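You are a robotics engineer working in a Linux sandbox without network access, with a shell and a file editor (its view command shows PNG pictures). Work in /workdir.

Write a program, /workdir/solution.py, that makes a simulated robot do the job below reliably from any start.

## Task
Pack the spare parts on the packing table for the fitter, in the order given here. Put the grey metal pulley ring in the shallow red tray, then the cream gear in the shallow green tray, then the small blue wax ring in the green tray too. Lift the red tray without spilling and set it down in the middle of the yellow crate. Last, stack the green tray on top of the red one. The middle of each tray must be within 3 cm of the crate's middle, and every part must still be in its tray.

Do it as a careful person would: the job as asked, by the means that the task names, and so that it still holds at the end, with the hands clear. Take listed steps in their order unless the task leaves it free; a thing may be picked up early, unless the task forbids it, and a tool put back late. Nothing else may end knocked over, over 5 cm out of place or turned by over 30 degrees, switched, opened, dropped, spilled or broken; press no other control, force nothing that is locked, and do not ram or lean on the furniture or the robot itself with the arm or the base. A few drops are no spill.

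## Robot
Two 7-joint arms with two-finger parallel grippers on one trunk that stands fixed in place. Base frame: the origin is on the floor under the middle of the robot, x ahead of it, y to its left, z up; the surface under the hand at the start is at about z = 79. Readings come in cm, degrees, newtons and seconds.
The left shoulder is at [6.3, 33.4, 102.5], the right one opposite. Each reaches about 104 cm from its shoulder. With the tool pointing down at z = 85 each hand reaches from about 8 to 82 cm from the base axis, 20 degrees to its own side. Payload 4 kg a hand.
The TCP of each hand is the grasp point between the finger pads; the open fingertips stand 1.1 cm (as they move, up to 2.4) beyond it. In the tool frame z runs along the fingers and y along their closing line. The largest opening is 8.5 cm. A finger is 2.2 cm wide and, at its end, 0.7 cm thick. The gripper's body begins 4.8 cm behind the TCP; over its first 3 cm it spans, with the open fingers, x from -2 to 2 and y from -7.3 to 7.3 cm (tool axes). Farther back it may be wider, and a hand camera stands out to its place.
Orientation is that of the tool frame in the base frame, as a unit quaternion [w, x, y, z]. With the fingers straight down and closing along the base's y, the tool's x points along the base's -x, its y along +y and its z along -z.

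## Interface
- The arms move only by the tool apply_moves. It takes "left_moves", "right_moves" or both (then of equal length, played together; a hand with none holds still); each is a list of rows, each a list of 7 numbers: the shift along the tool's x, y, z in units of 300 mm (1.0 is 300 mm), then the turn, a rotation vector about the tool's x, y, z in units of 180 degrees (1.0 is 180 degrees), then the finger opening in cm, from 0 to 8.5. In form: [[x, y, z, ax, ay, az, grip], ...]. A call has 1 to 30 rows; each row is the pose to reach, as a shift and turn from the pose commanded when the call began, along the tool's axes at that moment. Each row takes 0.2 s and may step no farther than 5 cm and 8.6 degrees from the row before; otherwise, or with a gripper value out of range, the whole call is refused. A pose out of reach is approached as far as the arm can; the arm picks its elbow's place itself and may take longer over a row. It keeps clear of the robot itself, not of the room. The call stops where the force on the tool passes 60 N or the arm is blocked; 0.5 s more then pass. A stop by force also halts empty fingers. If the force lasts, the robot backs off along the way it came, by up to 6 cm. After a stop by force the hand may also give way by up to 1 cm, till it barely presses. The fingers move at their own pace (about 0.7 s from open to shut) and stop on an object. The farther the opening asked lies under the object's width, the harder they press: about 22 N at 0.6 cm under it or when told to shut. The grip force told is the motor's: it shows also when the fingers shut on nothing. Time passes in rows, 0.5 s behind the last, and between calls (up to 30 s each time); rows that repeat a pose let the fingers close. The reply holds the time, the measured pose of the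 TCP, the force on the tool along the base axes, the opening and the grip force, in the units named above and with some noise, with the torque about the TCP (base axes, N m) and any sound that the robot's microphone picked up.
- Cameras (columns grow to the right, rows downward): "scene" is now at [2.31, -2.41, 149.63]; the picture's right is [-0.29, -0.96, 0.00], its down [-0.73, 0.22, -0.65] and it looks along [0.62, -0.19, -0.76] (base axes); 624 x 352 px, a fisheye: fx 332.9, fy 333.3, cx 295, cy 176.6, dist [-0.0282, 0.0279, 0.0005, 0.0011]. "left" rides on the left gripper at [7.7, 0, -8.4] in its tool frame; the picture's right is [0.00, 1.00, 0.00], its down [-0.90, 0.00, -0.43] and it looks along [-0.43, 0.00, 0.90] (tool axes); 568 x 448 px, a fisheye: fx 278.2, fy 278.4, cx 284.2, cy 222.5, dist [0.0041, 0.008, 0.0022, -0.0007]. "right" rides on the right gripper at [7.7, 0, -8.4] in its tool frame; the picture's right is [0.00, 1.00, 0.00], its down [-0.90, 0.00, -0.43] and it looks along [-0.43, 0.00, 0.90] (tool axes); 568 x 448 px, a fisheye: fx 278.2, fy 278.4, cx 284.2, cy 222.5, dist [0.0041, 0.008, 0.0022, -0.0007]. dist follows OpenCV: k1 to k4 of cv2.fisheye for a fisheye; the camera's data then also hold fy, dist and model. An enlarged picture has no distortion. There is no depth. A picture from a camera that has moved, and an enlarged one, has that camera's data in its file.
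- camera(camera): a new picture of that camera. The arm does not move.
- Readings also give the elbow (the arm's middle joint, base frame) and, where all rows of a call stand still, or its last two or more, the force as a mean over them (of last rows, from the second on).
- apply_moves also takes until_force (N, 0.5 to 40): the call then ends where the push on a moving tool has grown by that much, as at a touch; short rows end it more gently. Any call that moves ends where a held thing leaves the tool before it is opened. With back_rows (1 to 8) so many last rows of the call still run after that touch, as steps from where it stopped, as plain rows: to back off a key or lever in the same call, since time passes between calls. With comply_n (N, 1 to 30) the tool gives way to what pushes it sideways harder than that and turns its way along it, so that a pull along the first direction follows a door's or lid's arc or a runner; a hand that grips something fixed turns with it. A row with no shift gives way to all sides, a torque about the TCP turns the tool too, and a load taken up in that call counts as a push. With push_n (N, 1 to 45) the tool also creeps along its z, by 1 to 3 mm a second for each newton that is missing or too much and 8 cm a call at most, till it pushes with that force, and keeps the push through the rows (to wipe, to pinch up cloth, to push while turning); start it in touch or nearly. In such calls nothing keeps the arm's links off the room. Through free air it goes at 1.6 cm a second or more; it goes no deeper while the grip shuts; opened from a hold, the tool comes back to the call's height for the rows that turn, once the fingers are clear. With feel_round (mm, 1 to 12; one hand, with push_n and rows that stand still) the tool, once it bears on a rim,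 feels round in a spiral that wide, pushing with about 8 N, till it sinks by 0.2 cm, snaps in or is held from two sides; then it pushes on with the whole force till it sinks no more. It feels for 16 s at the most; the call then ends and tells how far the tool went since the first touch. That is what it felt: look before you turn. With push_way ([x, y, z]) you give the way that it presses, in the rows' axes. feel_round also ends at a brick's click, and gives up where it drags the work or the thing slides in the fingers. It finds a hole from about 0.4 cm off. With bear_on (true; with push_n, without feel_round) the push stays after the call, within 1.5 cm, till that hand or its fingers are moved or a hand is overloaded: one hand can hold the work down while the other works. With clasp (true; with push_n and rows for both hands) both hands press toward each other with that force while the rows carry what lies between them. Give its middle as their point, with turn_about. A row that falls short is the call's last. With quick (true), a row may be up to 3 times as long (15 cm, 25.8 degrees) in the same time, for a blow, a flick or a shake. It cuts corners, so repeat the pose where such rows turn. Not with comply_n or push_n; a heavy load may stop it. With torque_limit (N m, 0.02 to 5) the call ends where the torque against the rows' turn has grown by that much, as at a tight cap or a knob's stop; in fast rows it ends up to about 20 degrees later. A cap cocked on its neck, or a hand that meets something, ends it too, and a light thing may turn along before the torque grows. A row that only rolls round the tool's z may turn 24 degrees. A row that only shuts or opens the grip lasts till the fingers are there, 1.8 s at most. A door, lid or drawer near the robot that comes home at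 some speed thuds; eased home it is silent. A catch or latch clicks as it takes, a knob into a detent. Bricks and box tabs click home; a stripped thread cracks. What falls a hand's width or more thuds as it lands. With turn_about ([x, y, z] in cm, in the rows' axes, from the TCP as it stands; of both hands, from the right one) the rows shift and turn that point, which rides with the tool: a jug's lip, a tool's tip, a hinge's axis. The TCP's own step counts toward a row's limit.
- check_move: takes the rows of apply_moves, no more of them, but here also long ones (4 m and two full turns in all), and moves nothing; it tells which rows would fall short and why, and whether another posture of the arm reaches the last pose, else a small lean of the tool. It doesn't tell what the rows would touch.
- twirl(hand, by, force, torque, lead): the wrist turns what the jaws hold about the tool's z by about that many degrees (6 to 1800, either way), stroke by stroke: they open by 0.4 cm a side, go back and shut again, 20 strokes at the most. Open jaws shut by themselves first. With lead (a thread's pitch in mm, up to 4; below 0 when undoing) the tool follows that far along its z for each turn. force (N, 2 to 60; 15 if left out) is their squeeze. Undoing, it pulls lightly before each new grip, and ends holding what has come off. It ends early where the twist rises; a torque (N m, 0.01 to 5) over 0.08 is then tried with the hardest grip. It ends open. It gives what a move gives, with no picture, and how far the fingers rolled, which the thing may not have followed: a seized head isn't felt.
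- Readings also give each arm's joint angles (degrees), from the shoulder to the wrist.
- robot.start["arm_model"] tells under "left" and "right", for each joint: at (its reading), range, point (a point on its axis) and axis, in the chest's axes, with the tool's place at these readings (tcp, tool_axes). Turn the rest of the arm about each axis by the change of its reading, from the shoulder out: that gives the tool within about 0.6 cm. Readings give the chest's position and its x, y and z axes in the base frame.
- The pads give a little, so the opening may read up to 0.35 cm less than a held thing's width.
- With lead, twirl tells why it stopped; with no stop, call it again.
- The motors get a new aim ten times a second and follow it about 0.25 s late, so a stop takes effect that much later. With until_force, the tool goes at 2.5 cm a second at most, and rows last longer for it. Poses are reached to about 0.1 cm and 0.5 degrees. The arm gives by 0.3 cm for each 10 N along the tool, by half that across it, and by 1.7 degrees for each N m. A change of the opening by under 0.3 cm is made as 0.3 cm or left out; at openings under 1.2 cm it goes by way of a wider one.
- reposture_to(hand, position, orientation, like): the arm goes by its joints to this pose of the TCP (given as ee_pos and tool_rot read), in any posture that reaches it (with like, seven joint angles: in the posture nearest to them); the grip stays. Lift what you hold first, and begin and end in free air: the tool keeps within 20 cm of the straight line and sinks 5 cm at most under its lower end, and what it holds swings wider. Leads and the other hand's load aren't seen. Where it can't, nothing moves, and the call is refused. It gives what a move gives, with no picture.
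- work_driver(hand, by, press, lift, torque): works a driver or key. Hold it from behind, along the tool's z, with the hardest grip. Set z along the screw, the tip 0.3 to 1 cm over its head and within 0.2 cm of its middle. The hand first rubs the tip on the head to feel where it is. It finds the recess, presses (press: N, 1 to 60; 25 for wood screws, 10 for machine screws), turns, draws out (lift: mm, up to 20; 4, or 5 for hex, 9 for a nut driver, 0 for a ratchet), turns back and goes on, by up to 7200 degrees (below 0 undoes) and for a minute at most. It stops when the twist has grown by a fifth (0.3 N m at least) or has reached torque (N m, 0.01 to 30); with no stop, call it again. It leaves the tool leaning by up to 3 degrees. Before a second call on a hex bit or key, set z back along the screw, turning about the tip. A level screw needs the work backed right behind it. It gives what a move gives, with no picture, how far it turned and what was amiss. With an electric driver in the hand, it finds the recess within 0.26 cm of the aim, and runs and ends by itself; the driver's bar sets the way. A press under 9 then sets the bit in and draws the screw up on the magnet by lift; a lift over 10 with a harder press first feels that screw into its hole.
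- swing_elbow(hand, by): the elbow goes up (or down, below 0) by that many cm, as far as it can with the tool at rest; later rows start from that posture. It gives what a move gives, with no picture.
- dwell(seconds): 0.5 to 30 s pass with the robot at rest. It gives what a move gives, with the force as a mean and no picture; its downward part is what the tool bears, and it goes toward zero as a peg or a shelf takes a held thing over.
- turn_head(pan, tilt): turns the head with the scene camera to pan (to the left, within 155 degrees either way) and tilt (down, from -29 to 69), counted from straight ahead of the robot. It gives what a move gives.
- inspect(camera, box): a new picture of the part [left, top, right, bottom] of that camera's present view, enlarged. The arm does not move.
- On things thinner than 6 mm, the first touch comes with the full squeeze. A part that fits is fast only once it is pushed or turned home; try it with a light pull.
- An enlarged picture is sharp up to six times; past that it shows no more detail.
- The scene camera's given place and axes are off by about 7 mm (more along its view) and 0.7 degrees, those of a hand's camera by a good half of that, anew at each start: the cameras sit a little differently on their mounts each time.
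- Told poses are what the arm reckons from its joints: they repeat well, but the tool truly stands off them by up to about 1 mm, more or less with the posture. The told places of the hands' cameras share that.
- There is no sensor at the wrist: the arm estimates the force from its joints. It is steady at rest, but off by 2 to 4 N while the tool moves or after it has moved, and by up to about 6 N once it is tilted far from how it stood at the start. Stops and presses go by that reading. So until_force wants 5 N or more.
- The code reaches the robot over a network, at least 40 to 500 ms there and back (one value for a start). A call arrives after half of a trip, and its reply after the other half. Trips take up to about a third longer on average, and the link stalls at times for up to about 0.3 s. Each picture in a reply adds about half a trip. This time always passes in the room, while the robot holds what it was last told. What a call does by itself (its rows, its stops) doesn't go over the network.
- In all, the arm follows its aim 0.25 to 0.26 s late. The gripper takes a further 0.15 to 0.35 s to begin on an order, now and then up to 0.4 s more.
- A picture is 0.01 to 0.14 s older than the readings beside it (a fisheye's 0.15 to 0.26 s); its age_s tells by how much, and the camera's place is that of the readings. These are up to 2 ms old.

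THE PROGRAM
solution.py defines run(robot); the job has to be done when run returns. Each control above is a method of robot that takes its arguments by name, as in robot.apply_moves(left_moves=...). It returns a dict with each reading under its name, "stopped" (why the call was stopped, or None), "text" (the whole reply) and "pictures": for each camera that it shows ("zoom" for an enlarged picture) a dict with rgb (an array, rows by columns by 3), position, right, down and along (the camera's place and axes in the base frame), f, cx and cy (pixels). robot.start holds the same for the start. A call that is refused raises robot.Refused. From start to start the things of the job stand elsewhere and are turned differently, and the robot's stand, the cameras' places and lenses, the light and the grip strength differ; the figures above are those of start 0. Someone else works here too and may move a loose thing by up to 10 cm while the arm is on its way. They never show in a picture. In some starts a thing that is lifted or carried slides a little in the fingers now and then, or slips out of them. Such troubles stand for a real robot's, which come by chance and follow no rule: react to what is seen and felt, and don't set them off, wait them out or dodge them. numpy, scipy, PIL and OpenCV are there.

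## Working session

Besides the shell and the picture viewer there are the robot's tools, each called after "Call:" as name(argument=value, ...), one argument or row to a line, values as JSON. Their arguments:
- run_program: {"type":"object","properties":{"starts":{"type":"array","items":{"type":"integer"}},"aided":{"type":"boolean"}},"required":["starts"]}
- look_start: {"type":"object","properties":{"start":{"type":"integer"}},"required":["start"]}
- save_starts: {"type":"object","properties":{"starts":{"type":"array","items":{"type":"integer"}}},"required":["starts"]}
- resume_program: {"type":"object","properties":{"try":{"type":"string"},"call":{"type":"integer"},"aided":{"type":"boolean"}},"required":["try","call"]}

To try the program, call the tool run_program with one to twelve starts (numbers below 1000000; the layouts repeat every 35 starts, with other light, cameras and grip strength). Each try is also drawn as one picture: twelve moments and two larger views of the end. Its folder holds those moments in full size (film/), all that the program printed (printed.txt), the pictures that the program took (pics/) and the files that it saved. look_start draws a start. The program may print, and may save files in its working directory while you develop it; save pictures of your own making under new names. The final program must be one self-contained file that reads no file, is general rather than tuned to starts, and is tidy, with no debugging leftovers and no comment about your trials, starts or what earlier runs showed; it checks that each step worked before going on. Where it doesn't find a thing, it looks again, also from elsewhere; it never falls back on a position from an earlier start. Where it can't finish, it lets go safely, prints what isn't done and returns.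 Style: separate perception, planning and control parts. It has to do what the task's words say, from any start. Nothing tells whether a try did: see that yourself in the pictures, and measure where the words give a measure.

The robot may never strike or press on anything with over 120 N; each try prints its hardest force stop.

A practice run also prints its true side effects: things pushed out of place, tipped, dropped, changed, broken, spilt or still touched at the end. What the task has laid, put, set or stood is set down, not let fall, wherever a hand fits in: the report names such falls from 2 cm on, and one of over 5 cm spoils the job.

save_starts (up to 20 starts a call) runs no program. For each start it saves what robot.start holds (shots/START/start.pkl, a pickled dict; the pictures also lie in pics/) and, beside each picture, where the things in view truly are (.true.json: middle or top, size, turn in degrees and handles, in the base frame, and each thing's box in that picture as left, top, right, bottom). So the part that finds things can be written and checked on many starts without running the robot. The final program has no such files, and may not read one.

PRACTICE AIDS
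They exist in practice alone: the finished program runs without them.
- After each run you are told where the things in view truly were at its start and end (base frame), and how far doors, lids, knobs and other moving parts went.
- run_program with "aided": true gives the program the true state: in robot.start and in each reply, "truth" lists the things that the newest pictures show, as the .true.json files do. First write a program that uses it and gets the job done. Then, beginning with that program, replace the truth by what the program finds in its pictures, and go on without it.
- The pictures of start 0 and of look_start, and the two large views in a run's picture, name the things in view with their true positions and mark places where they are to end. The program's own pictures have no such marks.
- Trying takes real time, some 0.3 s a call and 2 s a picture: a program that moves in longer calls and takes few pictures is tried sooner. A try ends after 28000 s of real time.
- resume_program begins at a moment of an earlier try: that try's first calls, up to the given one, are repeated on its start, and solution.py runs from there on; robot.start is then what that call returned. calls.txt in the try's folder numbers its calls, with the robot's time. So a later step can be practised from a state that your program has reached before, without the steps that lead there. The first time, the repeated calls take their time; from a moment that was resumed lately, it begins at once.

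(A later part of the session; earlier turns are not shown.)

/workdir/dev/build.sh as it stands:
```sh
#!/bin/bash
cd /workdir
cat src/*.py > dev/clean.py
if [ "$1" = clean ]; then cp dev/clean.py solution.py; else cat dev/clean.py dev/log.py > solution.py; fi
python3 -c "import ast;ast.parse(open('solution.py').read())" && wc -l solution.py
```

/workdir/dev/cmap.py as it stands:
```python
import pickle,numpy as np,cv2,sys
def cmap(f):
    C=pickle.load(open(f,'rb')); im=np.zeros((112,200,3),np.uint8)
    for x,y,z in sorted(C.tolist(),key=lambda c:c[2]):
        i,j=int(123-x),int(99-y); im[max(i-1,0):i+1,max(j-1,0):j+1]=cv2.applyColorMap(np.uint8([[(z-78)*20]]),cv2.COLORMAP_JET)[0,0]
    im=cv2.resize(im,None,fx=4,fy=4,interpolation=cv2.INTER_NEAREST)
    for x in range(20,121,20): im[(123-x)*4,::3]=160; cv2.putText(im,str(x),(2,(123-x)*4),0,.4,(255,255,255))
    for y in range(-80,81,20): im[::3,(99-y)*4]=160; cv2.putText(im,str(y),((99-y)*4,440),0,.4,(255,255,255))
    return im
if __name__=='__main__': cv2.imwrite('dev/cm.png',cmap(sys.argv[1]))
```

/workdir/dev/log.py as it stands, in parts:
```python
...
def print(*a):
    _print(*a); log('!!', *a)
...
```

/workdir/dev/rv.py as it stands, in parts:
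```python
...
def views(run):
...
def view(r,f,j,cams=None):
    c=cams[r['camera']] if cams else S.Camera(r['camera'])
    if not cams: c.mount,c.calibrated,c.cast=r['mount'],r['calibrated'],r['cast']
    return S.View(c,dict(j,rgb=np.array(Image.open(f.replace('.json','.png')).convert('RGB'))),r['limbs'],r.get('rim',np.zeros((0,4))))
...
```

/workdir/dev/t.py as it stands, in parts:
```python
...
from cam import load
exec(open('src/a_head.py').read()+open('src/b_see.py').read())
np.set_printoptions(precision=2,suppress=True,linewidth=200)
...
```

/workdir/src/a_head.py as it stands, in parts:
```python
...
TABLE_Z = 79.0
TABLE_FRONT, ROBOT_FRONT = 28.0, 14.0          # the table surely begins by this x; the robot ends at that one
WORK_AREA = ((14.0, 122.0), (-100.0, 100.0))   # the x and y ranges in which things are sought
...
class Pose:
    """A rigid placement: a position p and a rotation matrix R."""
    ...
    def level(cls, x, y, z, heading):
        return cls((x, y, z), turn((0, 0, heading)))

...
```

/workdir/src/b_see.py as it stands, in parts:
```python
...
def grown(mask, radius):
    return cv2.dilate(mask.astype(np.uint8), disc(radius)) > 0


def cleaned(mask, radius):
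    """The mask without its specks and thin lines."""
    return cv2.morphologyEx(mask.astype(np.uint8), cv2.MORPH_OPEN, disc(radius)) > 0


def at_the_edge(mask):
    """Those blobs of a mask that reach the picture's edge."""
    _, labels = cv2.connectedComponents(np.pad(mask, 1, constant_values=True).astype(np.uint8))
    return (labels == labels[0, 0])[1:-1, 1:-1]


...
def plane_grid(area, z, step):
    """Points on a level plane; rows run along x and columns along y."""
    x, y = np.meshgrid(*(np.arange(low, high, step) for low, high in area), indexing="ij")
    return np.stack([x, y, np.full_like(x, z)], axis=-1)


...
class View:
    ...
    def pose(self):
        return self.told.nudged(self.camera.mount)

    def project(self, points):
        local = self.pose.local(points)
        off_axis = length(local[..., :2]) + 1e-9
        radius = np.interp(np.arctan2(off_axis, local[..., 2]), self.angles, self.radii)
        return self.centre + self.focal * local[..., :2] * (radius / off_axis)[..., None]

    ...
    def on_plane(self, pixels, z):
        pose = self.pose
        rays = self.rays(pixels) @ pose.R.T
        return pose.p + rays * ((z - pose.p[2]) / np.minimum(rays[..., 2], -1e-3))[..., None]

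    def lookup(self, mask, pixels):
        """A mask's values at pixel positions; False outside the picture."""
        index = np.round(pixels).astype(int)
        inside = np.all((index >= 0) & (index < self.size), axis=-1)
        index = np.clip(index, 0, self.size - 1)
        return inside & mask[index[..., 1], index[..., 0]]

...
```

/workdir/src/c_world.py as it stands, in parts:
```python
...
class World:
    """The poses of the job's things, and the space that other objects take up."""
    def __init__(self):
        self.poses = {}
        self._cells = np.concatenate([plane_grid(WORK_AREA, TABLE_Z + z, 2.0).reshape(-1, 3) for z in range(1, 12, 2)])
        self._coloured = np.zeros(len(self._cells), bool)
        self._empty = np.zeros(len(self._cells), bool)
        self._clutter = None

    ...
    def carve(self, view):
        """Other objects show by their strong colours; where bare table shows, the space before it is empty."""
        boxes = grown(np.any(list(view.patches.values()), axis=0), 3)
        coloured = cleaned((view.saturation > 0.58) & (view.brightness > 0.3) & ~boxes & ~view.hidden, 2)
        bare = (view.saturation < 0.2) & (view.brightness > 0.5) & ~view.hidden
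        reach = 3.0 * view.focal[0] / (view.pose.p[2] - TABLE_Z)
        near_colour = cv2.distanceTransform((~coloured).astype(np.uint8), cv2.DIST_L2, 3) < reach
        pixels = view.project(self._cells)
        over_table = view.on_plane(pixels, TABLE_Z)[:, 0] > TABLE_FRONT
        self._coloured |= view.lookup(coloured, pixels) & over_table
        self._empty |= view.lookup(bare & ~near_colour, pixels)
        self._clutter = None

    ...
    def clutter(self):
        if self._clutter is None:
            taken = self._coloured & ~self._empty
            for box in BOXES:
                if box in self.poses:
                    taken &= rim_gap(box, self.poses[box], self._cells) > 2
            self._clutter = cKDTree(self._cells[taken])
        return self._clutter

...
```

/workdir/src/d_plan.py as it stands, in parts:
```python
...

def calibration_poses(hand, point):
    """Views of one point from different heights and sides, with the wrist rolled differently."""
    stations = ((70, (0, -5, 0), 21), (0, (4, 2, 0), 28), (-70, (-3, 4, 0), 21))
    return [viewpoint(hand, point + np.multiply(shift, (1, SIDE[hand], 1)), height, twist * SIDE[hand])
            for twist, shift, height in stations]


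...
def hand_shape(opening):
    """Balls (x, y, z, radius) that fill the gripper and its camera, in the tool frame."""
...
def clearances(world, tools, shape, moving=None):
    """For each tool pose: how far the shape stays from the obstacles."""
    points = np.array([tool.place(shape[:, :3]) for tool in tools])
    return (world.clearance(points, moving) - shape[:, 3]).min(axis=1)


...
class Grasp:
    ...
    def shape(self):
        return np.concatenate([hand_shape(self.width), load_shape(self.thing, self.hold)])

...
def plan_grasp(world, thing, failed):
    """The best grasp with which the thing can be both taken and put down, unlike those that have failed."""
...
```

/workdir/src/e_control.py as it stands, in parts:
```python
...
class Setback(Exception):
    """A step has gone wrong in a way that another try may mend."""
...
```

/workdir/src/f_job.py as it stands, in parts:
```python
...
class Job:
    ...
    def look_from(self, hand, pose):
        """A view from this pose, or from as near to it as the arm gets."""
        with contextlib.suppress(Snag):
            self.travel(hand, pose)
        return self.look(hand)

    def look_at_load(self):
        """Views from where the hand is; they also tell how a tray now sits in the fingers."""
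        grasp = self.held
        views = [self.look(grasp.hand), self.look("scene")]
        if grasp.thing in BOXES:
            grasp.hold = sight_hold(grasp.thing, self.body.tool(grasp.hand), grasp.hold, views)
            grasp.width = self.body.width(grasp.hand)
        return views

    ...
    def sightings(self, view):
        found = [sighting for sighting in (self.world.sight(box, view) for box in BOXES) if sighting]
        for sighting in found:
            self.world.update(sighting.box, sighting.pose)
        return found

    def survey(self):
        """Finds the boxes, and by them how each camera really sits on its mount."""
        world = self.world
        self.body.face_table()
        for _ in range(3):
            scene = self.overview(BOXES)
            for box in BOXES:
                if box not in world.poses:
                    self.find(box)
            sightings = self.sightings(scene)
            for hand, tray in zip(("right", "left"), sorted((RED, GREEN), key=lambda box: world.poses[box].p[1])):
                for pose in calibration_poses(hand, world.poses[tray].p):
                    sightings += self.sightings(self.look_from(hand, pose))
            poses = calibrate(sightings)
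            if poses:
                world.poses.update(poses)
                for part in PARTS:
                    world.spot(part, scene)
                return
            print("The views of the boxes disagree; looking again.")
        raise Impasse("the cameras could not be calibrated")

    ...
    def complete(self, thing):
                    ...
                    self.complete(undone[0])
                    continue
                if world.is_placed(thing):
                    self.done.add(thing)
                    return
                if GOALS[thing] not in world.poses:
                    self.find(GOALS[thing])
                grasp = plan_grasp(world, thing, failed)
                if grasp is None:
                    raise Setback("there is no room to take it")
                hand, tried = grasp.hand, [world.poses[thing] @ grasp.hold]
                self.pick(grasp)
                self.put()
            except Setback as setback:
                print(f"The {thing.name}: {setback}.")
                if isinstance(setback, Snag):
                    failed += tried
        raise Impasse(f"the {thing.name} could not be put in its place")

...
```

View /workdir/dev/tc.png

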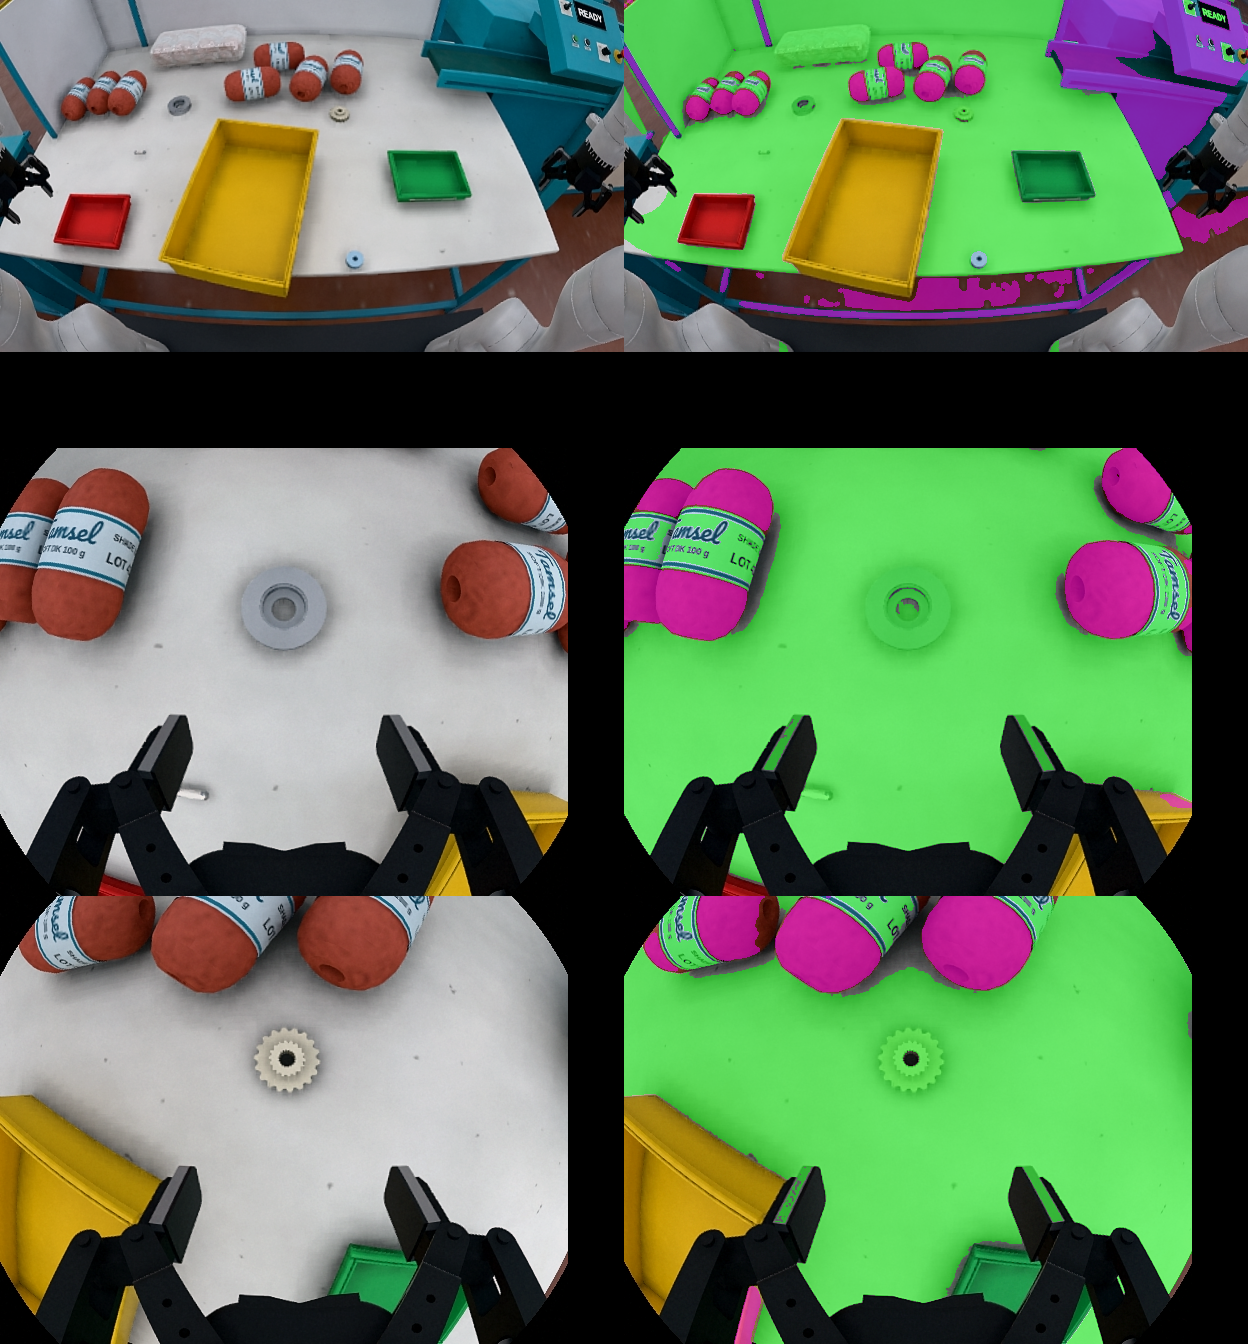

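```bash
cd /workdir && python3 - <<'EOF'
import re
p='src/c_world.py'; s=open(p).read()
s=s.replace("""        self._cells = np.concatenate([plane_grid(WORK_AREA, TABLE_Z + z, 2.0).reshape(-1, 3) for z in range(1, 12, 2)])
        self._coloured = np.zeros(len(self._cells), bool)
        self._empty = np.zeros(len(self._cells), bool)
""","""        self._cells = np.array([plane_grid(WORK_AREA, TABLE_Z + z, 2.0) for z in range(1, 12, 2)])   # in layers
        self._coloured = np.zeros(self._cells.shape[:3], bool)
        self._empty = np.zeros(self._cells.shape[:3], bool)
""")
s=s.replace("""        reach = 3.0 * view.focal[0] / (view.pose.p[2] - TABLE_Z)
        near_colour = cv2.distanceTransform((~coloured).astype(np.uint8), cv2.DIST_L2, 3) < reach
        pixels = view.project(self._cells)
        over_table = view.on_plane(pixels, TABLE_Z)[:, 0] > TABLE_FRONT
        self._coloured |= view.lookup(coloured, pixels) & over_table
        self._empty |= view.lookup(bare & ~near_colour, pixels)
""","""        centimetre = view.focal[0] / (view.pose.p[2] - TABLE_Z)
        labelled = distance_to(distance_to(coloured) > 6 * centimetre) > 5 * centimetre   # pale labels are bridged
        pixels = view.project(self._cells)
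        over_table = view.on_plane(pixels, TABLE_Z)[..., 0] > TABLE_FRONT
        self._coloured |= view.lookup(coloured, pixels) & over_table
        self._empty |= view.lookup(bare & ~labelled, pixels)
""")
s=s.replace("""            taken = self._coloured & ~self._empty
""","""            taken = self._coloured & ~self._empty
            taken[2:] = np.logical_and.accumulate(taken[2:])   # what is high up rests on something
""")
open(p,'w').write(s)
p='src/b_see.py'; s=open(p).read()
s=s.replace('''def at_the_edge(mask):''','''def distance_to(mask):
    return cv2.distanceTransform((~mask).astype(np.uint8), cv2.DIST_L2, 5)


def at_the_edge(mask):''')
open(p,'w').write(s)
EOF
dev/build.sh
cat > dev/tcarve2.py <<'EOF'
import sys; sys.path.insert(0,'/workdir/dev')
from rv import *
from cmap import cmap
run=sys.argv[1]; upto=int(sys.argv[2])
V=views(run); W=S.World()
N={S.PULLEY: 'bare pulley', S.GEAR: 'nylon change gear', S.WAX: 'wax ring', S.RED: 'failed sample tray', S.GREEN: 'passed sample tray', S.CRATE: 'steamed yarn crate'}
for r,f,j in V:
    if r['n']>upto: break
    v=view(r,f,j); W.carve(v); last=r
for t,n in N.items():
    x=last['truth'][n]; W.poses[t]=S.Pose.level(*x['centre'][:2],x['centre'][2]-t.height/2,x['yaw'] if t in S.BOXES else 0)
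pickle.dump(W.clutter.data,open('dev/cl.pkl','wb'))
cv2.imwrite('dev/cm.png',np.concatenate([cmap(run+'/clutter.pkl'),cmap('dev/cl.pkl')]))
for t in S.PARTS:
    g=S.plan_grasp(W,t,[])
    if g:
        T=W.poses[t]@g.hold; print(t.name,g.hand,T.p,T.heading,T.tilt,g.opening,S.clearances(W,[T],S.hand_shape(g.opening),t))
    else: print(t.name,None)
EOF
python3 dev/tcarve2.py runs/015_start14 37
```

```text
1492 solution.py
pulley ring left [38.6   54.7   80.958] -149.99999999999997 0.0 8.5 [3.17977675]
gear right [ 76.8676516 -13.7841526  81.4046888] 165.0 29.999999999999993 8.5 [2.80102039]
wax ring right [ 29.9  -13.2   81.54] 180.0 0.0 6.2 [5.60872784]
```

View /workdir/dev/cm.png

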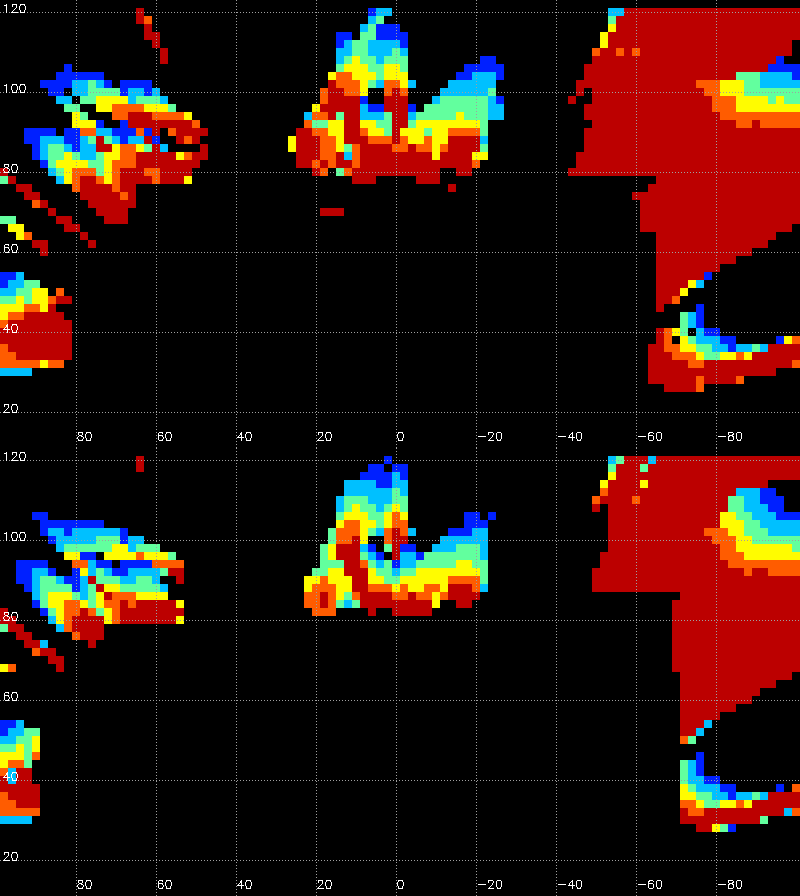

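```bash
cd /workdir && python3 - <<'EOF'
p='src/c_world.py'; s=open(p).read()
s=s.replace("""        labelled = distance_to(distance_to(coloured) > 6 * centimetre) > 5 * centimetre   # pale labels are bridged
""","""        depth = distance_to(distance_to(coloured) > 5.5 * centimetre) / centimetre - 5.5   # bridges pale labels
""")
s=s.replace("""view.lookup(coloured, pixels) & over_table
        self._empty |= view.lookup(bare & ~labelled, pixels)""","""view.lookup(depth > 0, pixels) & over_table
        self._empty |= view.lookup(bare & (depth < -1), pixels)""")
open(p,'w').write(s)
EOF
dev/build.sh; python3 dev/tcarve2.py runs/015_start14 37
cat > dev/tcarve3.py <<'EOF'
import sys; sys.path.insert(0,'/workdir/dev')
from rv import *
run=sys.argv[1]
V=views(run); ims=[]
for r,f,j in V:
    if r['n'] not in [int(a) for a in sys.argv[2:]]: continue
    v=view(r,f,j)
    boxes=S.grown(np.any(list(v.patches.values()),axis=0),3)
    col=S.cleaned((v.saturation>0.58)&(v.brightness>0.3)&~boxes&~v.hidden,2)
    c=v.focal[0]/(v.pose.p[2]-79)
    d=S.distance_to(S.distance_to(col)>5.5*c)/c-5.5
    im=np.clip(v.rgb*200,0,255).astype(np.uint8)
    m=im.copy(); m[d>-1]=(0,0,255); m[d>0]=(255,0,255)
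    k=np.zeros((448,624,3),np.uint8); k[:im.shape[0],:im.shape[1]]=(m//2+im//2); ims.append(k)
cm=cv2.imread('dev/cm.png')[448:,:,::-1]; k=np.zeros((448,624,3),np.uint8); k[:]=cm[:,:624]; ims.append(k)
Image.fromarray(np.concatenate([np.concatenate(ims[:2],1),np.concatenate(ims[2:4],1)])).save('dev/tc.png')
EOF
python3 dev/tcarve3.py runs/015_start14 5 21 37
```

```text
1492 solution.py
pulley ring left [38.6   54.7   80.958] -149.99999999999997 0.0 8.5 [3.17977675]
gear right [ 76.8676516 -13.7841526  81.4046888] 165.0 29.999999999999993 8.5 [2.78486471]
wax ring right [ 29.9  -13.2   81.54] 180.0 0.0 6.2 [5.60872784]
```

View /workdir/dev/tc.png

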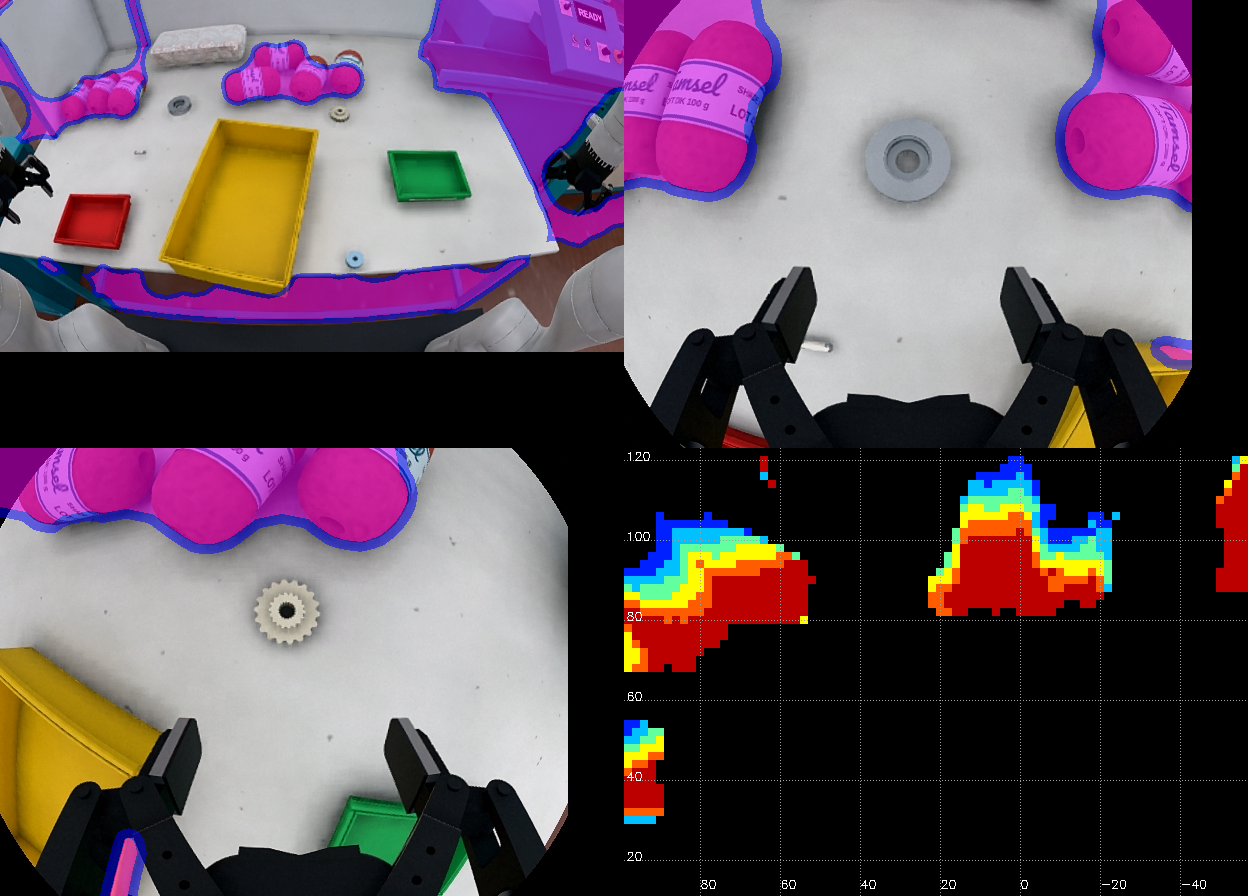

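```bash
cd /workdir && python3 - <<'EOF'
p='src/f_job.py'; s=open(p).read()
s=s.replace("""                if grasp is None:
                    raise Setback("there is no room to take it")
""","""                if grasp is None:
                    self.look_around(view.camera.name, world.poses[thing].p)
                    raise Setback("there seems to be no room to take it")
""")
s=s.replace("""    def look_at_load(self):""","""    def look_around(self, hand, point):
        return [self.look_from(hand, pose) for pose in viewpoints_around(hand, point)]

    def look_at_load(self):""")
s=s.replace("""                for pose in calibration_poses(hand, world.poses[tray].p):
                    sightings += self.sightings(self.look_from(hand, pose))
""","""                for pose in viewpoints_around(hand, world.poses[tray].p):
                    sightings += self.sightings(self.look_from(hand, pose))
""")
open(p,'w').write(s)
p='src/d_plan.py'; s=open(p).read()
s=s.replace("def calibration_poses(","def viewpoints_around(")
open(p,'w').write(s)
EOF
dev/build.sh
```

```text
1496 solution.py
```

Call:
run_program(
  starts=[14,21,22,23,24,26,27,28,29,30,33,34],
  aided=true,
)

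```text
start 14: the program ran to its end; ended at 258 s after 136 calls; force stops 0; side effects: none; picture: runs/016_start14/film.png
truly, at the start (base frame, cm): bare pulley middle [83.3, 38.3, 80.0], turned -137.0 degrees; failed sample tray top [38.6, 54.7, 79.4], turned -90.0 degrees; nylon change gear middle [77.3, -13.9, 80.1], turned -102.0 degrees; passed sample tray top [52.4, -36.2, 79.4], turned -90.0 degrees; wax ring middle [29.9, -13.2, 79.8], turned 6.0 degrees; failed sample tray middle [38.6, 54.7, 80.7], turned -90.0 degrees; steamed yarn crate top [43.7, 11.2, 79.4], turned 169.0 degrees; passed sample tray middle [52.4, -36.2, 80.7], turned -90.0 degrees; steamed yarn crate middle [43.7, 11.2, 84.0], turned 169.0 degrees
truly, at the end (base frame, cm): bare pulley middle [43.7, 11.2, 80.8], turned 137.0 degrees; failed sample tray top [43.6, 11.3, 79.8], turned 170.0 degrees; nylon change gear middle [46.5, 10.9, 84.4], turned -37.0 degrees; passed sample tray top [43.5, 11.3, 83.3], turned -10.0 degrees; wax ring middle [39.7, 12.0, 84.1], turned 10.0 degrees; failed sample tray middle [43.6, 11.3, 81.1], turned 170.0 degrees; steamed yarn crate top [43.7, 11.2, 79.4], turned 169.0 degrees; passed sample tray middle [43.5, 11.3, 84.6], turned -10.0 degrees; cartridge fuse middle [63.4, 47.0, 79.5], turned -90.0 degrees

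start 21: the program ran to its end; ended at 269 s after 131 calls; force stops 0; side effects: none; picture: runs/016_start21/film.png
truly, at the start (base frame, cm): bare pulley middle [80.1, 25.7, 80.0], turned 149.0 degrees; failed sample tray top [40.5, 32.4, 79.4], turned -90.0 degrees; nylon change gear middle [48.0, -40.6, 80.1], turned 70.0 degrees; passed sample tray top [54.6, -59.2, 79.4], turned -90.0 degrees; wax ring middle [41.9, -55.9, 79.8], turned -87.0 degrees; failed sample tray middle [40.5, 32.4, 80.7], turned -90.0 degrees; steamed yarn crate top [56.5, -14.5, 79.4], turned -20.0 degrees; passed sample tray middle [54.6, -59.2, 80.7], turned -90.0 degrees; steamed yarn crate middle [56.5, -14.5, 84.0], turned -20.0 degrees
truly, at the end (base frame, cm): bare pulley middle [56.4, -14.5, 80.8], turned 39.0 degrees; failed sample tray top [56.6, -14.3, 79.8], turned 160.0 degrees; nylon change gear middle [53.7, -13.3, 84.4], turned 125.0 degrees; passed sample tray top [56.5, -14.4, 83.3], turned -21.0 degrees; wax ring middle [60.1, -15.8, 84.1], turned -78.0 degrees; failed sample tray middle [56.6, -14.3, 81.1], turned 160.0 degrees; steamed yarn crate top [56.5, -14.5, 79.4], turned -20.0 degrees; passed sample tray middle [56.5, -14.4, 84.6], turned -21.0 degrees

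start 22: the program ran to its end; ended at 270 s after 141 calls; force stops 0; side effects: none; picture: runs/016_start22/film.png
truly, at the start (base frame, cm): bare pulley middle [85.3, 40.3, 80.0], turned 124.0 degrees; failed sample tray top [49.9, 71.5, 79.4], turned -90.0 degrees; nylon change gear middle [71.6, -38.2, 80.1], turned -127.0 degrees; passed sample tray top [53.2, -44.4, 79.4], turned -90.0 degrees; wax ring middle [35.8, -35.2, 79.8], turned 41.0 degrees; failed sample tray middle [49.9, 71.5, 80.7], turned -90.0 degrees; steamed yarn crate top [48.7, 9.8, 79.4], turned 92.0 degrees; passed sample tray middle [53.2, -44.4, 80.7], turned -90.0 degrees; steamed yarn crate middle [48.7, 9.8, 84.0], turned 92.0 degrees
truly, at the end (base frame, cm): bare pulley middle [48.9, 9.9, 80.8], turned 142.0 degrees; failed sample tray top [48.8, 10.0, 79.8], turned -88.0 degrees; nylon change gear middle [48.7, 13.0, 84.4], turned -139.0 degrees; passed sample tray top [48.7, 9.9, 83.3], turned -88.0 degrees; wax ring middle [48.9, 6.0, 84.1], turned 14.0 degrees; failed sample tray middle [48.8, 10.0, 81.1], turned -88.0 degrees; steamed yarn crate top [48.7, 9.8, 79.4], turned 92.0 degrees; passed sample tray middle [48.7, 9.9, 84.6], turned -88.0 degrees

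start 23: the program ran to its end; ended at 248 s after 150 calls; force stops 0; side effects: none; picture: runs/016_start23/film.png
truly, at the start (base frame, cm): bare pulley middle [73.6, 33.8, 80.0], turned 30.0 degrees; failed sample tray top [51.9, 36.5, 79.4], turned -90.0 degrees; nylon change gear middle [83.3, -43.1, 80.1], turned -112.0 degrees; passed sample tray top [66.9, -52.3, 79.4], turned -90.0 degrees; wax ring middle [37.4, -42.8, 79.8], turned 153.0 degrees; failed sample tray middle [51.9, 36.5, 80.7], turned -90.0 degrees; steamed yarn crate top [57.8, -1.8, 79.4], turned 62.0 degrees; passed sample tray middle [66.9, -52.3, 80.7], turned -90.0 degrees; steamed yarn crate middle [57.8, -1.8, 84.0], turned 62.0 degrees
truly, at the end (base frame, cm): bare pulley middle [58.0, -2.1, 80.8], turned 18.0 degrees; failed sample tray top [57.8, -2.0, 79.8], turned -118.0 degrees; nylon change gear middle [59.4, 0.6, 84.4], turned 24.0 degrees; passed sample tray top [57.8, -1.9, 83.3], turned 62.0 degrees; wax ring middle [55.9, -5.2, 84.1], turned -115.0 degrees; failed sample tray middle [57.8, -2.0, 81.1], turned -118.0 degrees; steamed yarn crate top [57.8, -1.8, 79.4], turned 62.0 degrees; passed sample tray middle [57.8, -1.9, 84.6], turned 62.0 degrees

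start 24: the program ran to its end; ended at 270 s after 140 calls; force stops 0; side effects: none; picture: runs/016_start24/film.png
truly, at the start (base frame, cm): bare pulley middle [83.5, 28.3, 80.0], turned 128.0 degrees; failed sample tray top [49.0, 46.3, 79.4], turned -90.0 degrees; nylon change gear middle [60.5, -38.3, 80.1], turned -87.0 degrees; passed sample tray top [58.8, -58.6, 79.4], turned -90.0 degrees; wax ring middle [32.1, -24.3, 79.8], turned 42.0 degrees; failed sample tray middle [49.0, 46.3, 80.7], turned -90.0 degrees; steamed yarn crate top [48.1, 3.9, 79.4], turned -177.0 degrees; passed sample tray middle [58.8, -58.6, 80.7], turned -90.0 degrees; cartridge fuse middle [68.0, 40.3, 79.5], turned -90.0 degrees; steamed yarn crate middle [48.1, 3.9, 84.0], turned -177.0 degrees
truly, at the end (base frame, cm): bare pulley middle [48.2, 3.7, 80.8], turned 56.0 degrees; failed sample tray top [48.2, 4.0, 79.8], turned -177.0 degrees; nylon change gear middle [45.2, 3.9, 84.4], turned -23.0 degrees; passed sample tray top [48.2, 4.0, 83.3], turned 3.0 degrees; wax ring middle [52.0, 4.2, 84.1], turned 76.0 degrees; failed sample tray middle [48.2, 4.0, 81.1], turned -177.0 degrees; steamed yarn crate top [48.1, 3.9, 79.4], turned -177.0 degrees; passed sample tray middle [48.2, 4.0, 84.6], turned 3.0 degrees

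start 26: the program ran to its end; ended at 238 s after 148 calls; force stops 0; side effects: none; picture: runs/016_start26/film.png
truly, at the start (base frame, cm): bare pulley middle [65.1, 31.7, 80.0], turned 91.0 degrees; failed sample tray top [50.0, 41.2, 79.4], turned -90.0 degrees; nylon change gear middle [68.6, -43.1, 80.1], turned 145.0 degrees; passed sample tray top [55.1, -61.2, 79.4], turned -90.0 degrees; wax ring middle [35.7, -53.1, 79.8], turned -142.0 degrees; failed sample tray middle [50.0, 41.2, 80.7], turned -90.0 degrees; steamed yarn crate top [39.3, -19.2, 79.4], turned -99.0 degrees; passed sample tray middle [55.1, -61.2, 80.7], turned -90.0 degrees; steamed yarn crate middle [39.3, -19.2, 84.0], turned -99.0 degrees; cartridge fuse middle [68.0, 23.7, 79.5], turned -90.0 degrees; rust yarn ball middle [87.9, 8.5, 83.9]; rust yarn ball middle [90.5, -10.1, 83.9]
truly, at the end (base frame, cm): bare pulley middle [39.5, -19.0, 80.8], turned 100.0 degrees; failed sample tray top [39.3, -19.0, 79.8], turned -99.0 degrees; nylon change gear middle [38.9, -22.2, 84.4], turned 106.0 degrees; passed sample tray top [39.2, -19.1, 83.3], turned -99.0 degrees; wax ring middle [39.9, -15.2, 84.1], turned -151.0 degrees; failed sample tray middle [39.3, -19.0, 81.1], turned -99.0 degrees; steamed yarn crate top [39.3, -19.2, 79.4], turned -99.0 degrees; passed sample tray middle [39.2, -19.1, 84.6], turned -99.0 degrees; steamed yarn crate middle [39.3, -19.2, 84.0], turned -99.0 degrees
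The pulley ring: something has been moved.

start 27: the program ran to its end; ended at 290 s after 142 calls; force stops 0; side effects: none; picture: runs/016_start27/film.png
truly, at the start (base frame, cm): bare pulley middle [90.2, 24.2, 80.0], turned 48.0 degrees; failed sample tray top [61.7, 54.6, 79.4], turned -90.0 degrees; nylon change gear middle [83.0, -36.5, 80.1], turned 115.0 degrees; passed sample tray top [60.3, -49.6, 79.4], turned -90.0 degrees; wax ring middle [34.4, -38.8, 79.8], turned -82.0 degrees; failed sample tray middle [61.7, 54.6, 80.7], turned -90.0 degrees; steamed yarn crate top [44.3, 5.7, 79.4], turned -177.0 degrees; passed sample tray middle [60.3, -49.6, 80.7], turned -90.0 degrees
truly, at the end (base frame, cm): bare pulley middle [44.2, 5.9, 80.8], turned 6.0 degrees; failed sample tray top [44.2, 5.9, 79.8], turned -176.0 degrees; nylon change gear middle [47.1, 6.0, 84.4], turned 180.0 degrees; passed sample tray top [44.1, 5.7, 83.3], turned 4.0 degrees; wax ring middle [40.3, 5.4, 84.1], turned -18.0 degrees; failed sample tray middle [44.2, 5.9, 81.1], turned -176.0 degrees; steamed yarn crate top [44.3, 5.7, 79.4], turned -177.0 degrees; passed sample tray middle [44.1, 5.7, 84.6], turned 4.0 degrees

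start 28: the program ran to its end; ended at 263 s after 134 calls; force stops 0; side effects: none; picture: runs/016_start28/film.png
truly, at the start (base frame, cm): bare pulley middle [75.5, 26.2, 80.0], turned 157.0 degrees; failed sample tray top [39.1, 54.5, 79.4], turned -90.0 degrees; nylon change gear middle [77.9, -37.1, 80.1], turned 6.0 degrees; passed sample tray top [57.1, -49.3, 79.4], turned -90.0 degrees; wax ring middle [33.0, -42.5, 79.8], turned 146.0 degrees; failed sample tray middle [39.1, 54.5, 80.7], turned -90.0 degrees; steamed yarn crate top [46.4, -5.9, 79.4], turned -18.0 degrees; passed sample tray middle [57.1, -49.3, 80.7], turned -90.0 degrees; steamed yarn crate middle [46.4, -5.9, 84.0], turned -18.0 degrees; cartridge fuse middle [63.0, 38.4, 79.5], turned -90.0 degrees
truly, at the end (base frame, cm): bare pulley middle [46.4, -5.8, 80.8], turned 87.0 degrees; failed sample tray top [46.4, -5.7, 79.8], turned 162.0 degrees; nylon change gear middle [49.4, -6.5, 84.4], turned 48.0 degrees; passed sample tray top [46.4, -5.7, 83.3], turned -18.0 degrees; wax ring middle [42.5, -4.4, 84.1], turned -157.0 degrees; failed sample tray middle [46.4, -5.7, 81.1], turned 162.0 degrees; steamed yarn crate top [46.4, -5.9, 79.4], turned -18.0 degrees; passed sample tray middle [46.4, -5.7, 84.6], turned -18.0 degrees

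start 29: the program ran to its end; ended at 249 s after 139 calls; force stops 0; side effects: none; picture: runs/016_start29/film.png
truly, at the start (base frame, cm): bare pulley middle [74.4, 41.1, 80.0], turned 4.0 degrees; failed sample tray top [36.8, 37.4, 79.4], turned -90.0 degrees; nylon change gear middle [75.7, -45.0, 80.1], turned -8.0 degrees; passed sample tray top [33.6, -56.8, 79.4], turned -90.0 degrees; wax ring middle [46.7, -39.7, 79.8], turned 128.0 degrees; failed sample tray middle [36.8, 37.4, 80.7], turned -90.0 degrees; steamed yarn crate top [51.6, -8.6, 79.4], turned 21.0 degrees; passed sample tray middle [33.6, -56.8, 80.7], turned -90.0 degrees; steamed yarn crate middle [51.6, -8.6, 84.0], turned 21.0 degrees; cartridge fuse middle [68.0, 33.3, 79.5], turned -90.0 degrees
truly, at the end (base frame, cm): bare pulley middle [51.9, -8.9, 80.8], turned -82.0 degrees; failed sample tray top [51.9, -8.8, 79.8], turned -160.0 degrees; nylon change gear middle [49.1, -10.1, 84.4], turned 76.0 degrees; passed sample tray top [52.0, -8.9, 83.3], turned 21.0 degrees; wax ring middle [55.7, -7.5, 84.1], turned -166.0 degrees; failed sample tray middle [51.9, -8.8, 81.1], turned -160.0 degrees; steamed yarn crate top [51.6, -8.6, 79.4], turned 21.0 degrees; passed sample tray middle [52.0, -8.9, 84.6], turned 21.0 degrees
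The pulley ring: it slipped out of the fingers.

start 30: the program ran to its end; ended at 314 s after 170 calls; force stops 0; side effects: none; picture: runs/016_start30/film.png
truly, at the start (base frame, cm): bare pulley middle [70.7, 31.2, 80.0], turned 59.0 degrees; failed sample tray top [30.3, 62.0, 79.4], turned -90.0 degrees; nylon change gear middle [67.2, -17.4, 80.1], turned 179.0 degrees; passed sample tray top [44.4, -36.9, 79.4], turned -90.0 degrees; wax ring middle [30.3, -31.6, 79.8], turned 150.0 degrees; failed sample tray middle [30.3, 62.0, 80.7], turned -90.0 degrees; steamed yarn crate top [38.7, 24.1, 79.4], turned -108.0 degrees; passed sample tray middle [44.4, -36.9, 80.7], turned -90.0 degrees; steamed yarn crate middle [38.7, 24.1, 84.0], turned -108.0 degrees
truly, at the end (base frame, cm): bare pulley middle [36.7, 18.8, 80.8], turned 105.0 degrees; failed sample tray top [38.5, 24.1, 79.8], turned -108.0 degrees; nylon change gear middle [37.7, 21.3, 84.4], turned 116.0 degrees; passed sample tray top [38.6, 24.2, 83.3], turned -108.0 degrees; wax ring middle [39.7, 28.0, 84.1], turned 72.0 degrees; failed sample tray middle [38.5, 24.1, 81.1], turned -108.0 degrees; steamed yarn crate top [38.7, 24.1, 79.4], turned -108.0 degrees; passed sample tray middle [38.6, 24.2, 84.6], turned -108.0 degrees; steamed yarn crate middle [38.7, 24.1, 84.0], turned -108.0 degrees; cartridge fuse middle [63.0, 46.6, 79.5], turned -90.0 degrees
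The pulley ring: it does not show from over it.
The pulley ring: it does not show from over it.
The pulley ring: it does not show from over it.
The pulley ring: it does not show from over it.

start 33: the program ran to its end; ended at 283 s after 147 calls; force stops 0; side effects: none; picture: runs/016_start33/film.png
truly, at the start (base frame, cm): bare pulley middle [66.6, 44.3, 80.0], turned 131.0 degrees; failed sample tray top [47.9, 69.0, 79.4], turned -90.0 degrees; nylon change gear middle [42.5, -11.0, 80.1], turned -4.0 degrees; passed sample tray top [40.3, -31.1, 79.4], turned -90.0 degrees; wax ring middle [25.3, -21.5, 79.8], turned 79.0 degrees; failed sample tray middle [47.9, 69.0, 80.7], turned -90.0 degrees; steamed yarn crate top [46.3, 16.4, 79.4], turned 23.0 degrees; passed sample tray middle [40.3, -31.1, 80.7], turned -90.0 degrees; steamed yarn crate middle [46.3, 16.4, 84.0], turned 23.0 degrees; cartridge fuse middle [63.0, 54.9, 79.5], turned -90.0 degrees
truly, at the end (base frame, cm): bare pulley middle [46.3, 16.5, 80.8], turned 94.0 degrees; failed sample tray top [46.3, 16.5, 79.8], turned -157.0 degrees; nylon change gear middle [49.1, 17.5, 84.4], turned 63.0 degrees; passed sample tray top [46.3, 16.4, 83.3], turned 23.0 degrees; wax ring middle [42.6, 14.9, 84.1], turned -123.0 degrees; failed sample tray middle [46.3, 16.5, 81.1], turned -157.0 degrees; steamed yarn crate top [46.3, 16.4, 79.4], turned 23.0 degrees; passed sample tray middle [46.3, 16.4, 84.6], turned 23.0 degrees; cartridge fuse middle [63.0, 54.9, 79.5], turned -90.0 degrees

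start 34: the program ran to its end; ended at 296 s after 148 calls; force stops 0; side effects: none; picture: runs/016_start34/film.png
truly, at the start (base frame, cm): bare pulley middle [75.5, 29.7, 80.0], turned 90.0 degrees; failed sample tray top [36.7, 47.5, 79.4], turned -90.0 degrees; nylon change gear middle [75.9, -39.3, 80.1], turned 166.0 degrees; passed sample tray top [37.2, -43.4, 79.4], turned -90.0 degrees; wax ring middle [30.8, -18.1, 79.8], turned 167.0 degrees; failed sample tray middle [36.7, 47.5, 80.7], turned -90.0 degrees; steamed yarn crate top [53.8, 2.9, 79.4], turned 94.0 degrees; passed sample tray middle [37.2, -43.4, 80.7], turned -90.0 degrees; steamed yarn crate middle [53.8, 2.9, 84.0], turned 94.0 degrees
truly, at the end (base frame, cm): bare pulley middle [54.2, 2.9, 80.8], turned 112.0 degrees; failed sample tray top [54.0, 3.1, 79.8], turned -86.0 degrees; nylon change gear middle [54.1, 0.1, 84.4], turned 155.0 degrees; passed sample tray top [53.9, 3.1, 83.3], turned -86.0 degrees; wax ring middle [53.6, 7.1, 84.1], turned 141.0 degrees; failed sample tray middle [54.0, 3.1, 81.1], turned -86.0 degrees; steamed yarn crate top [53.8, 2.9, 79.4], turned 94.0 degrees; passed sample tray middle [53.9, 3.1, 84.6], turned -86.0 degrees
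```

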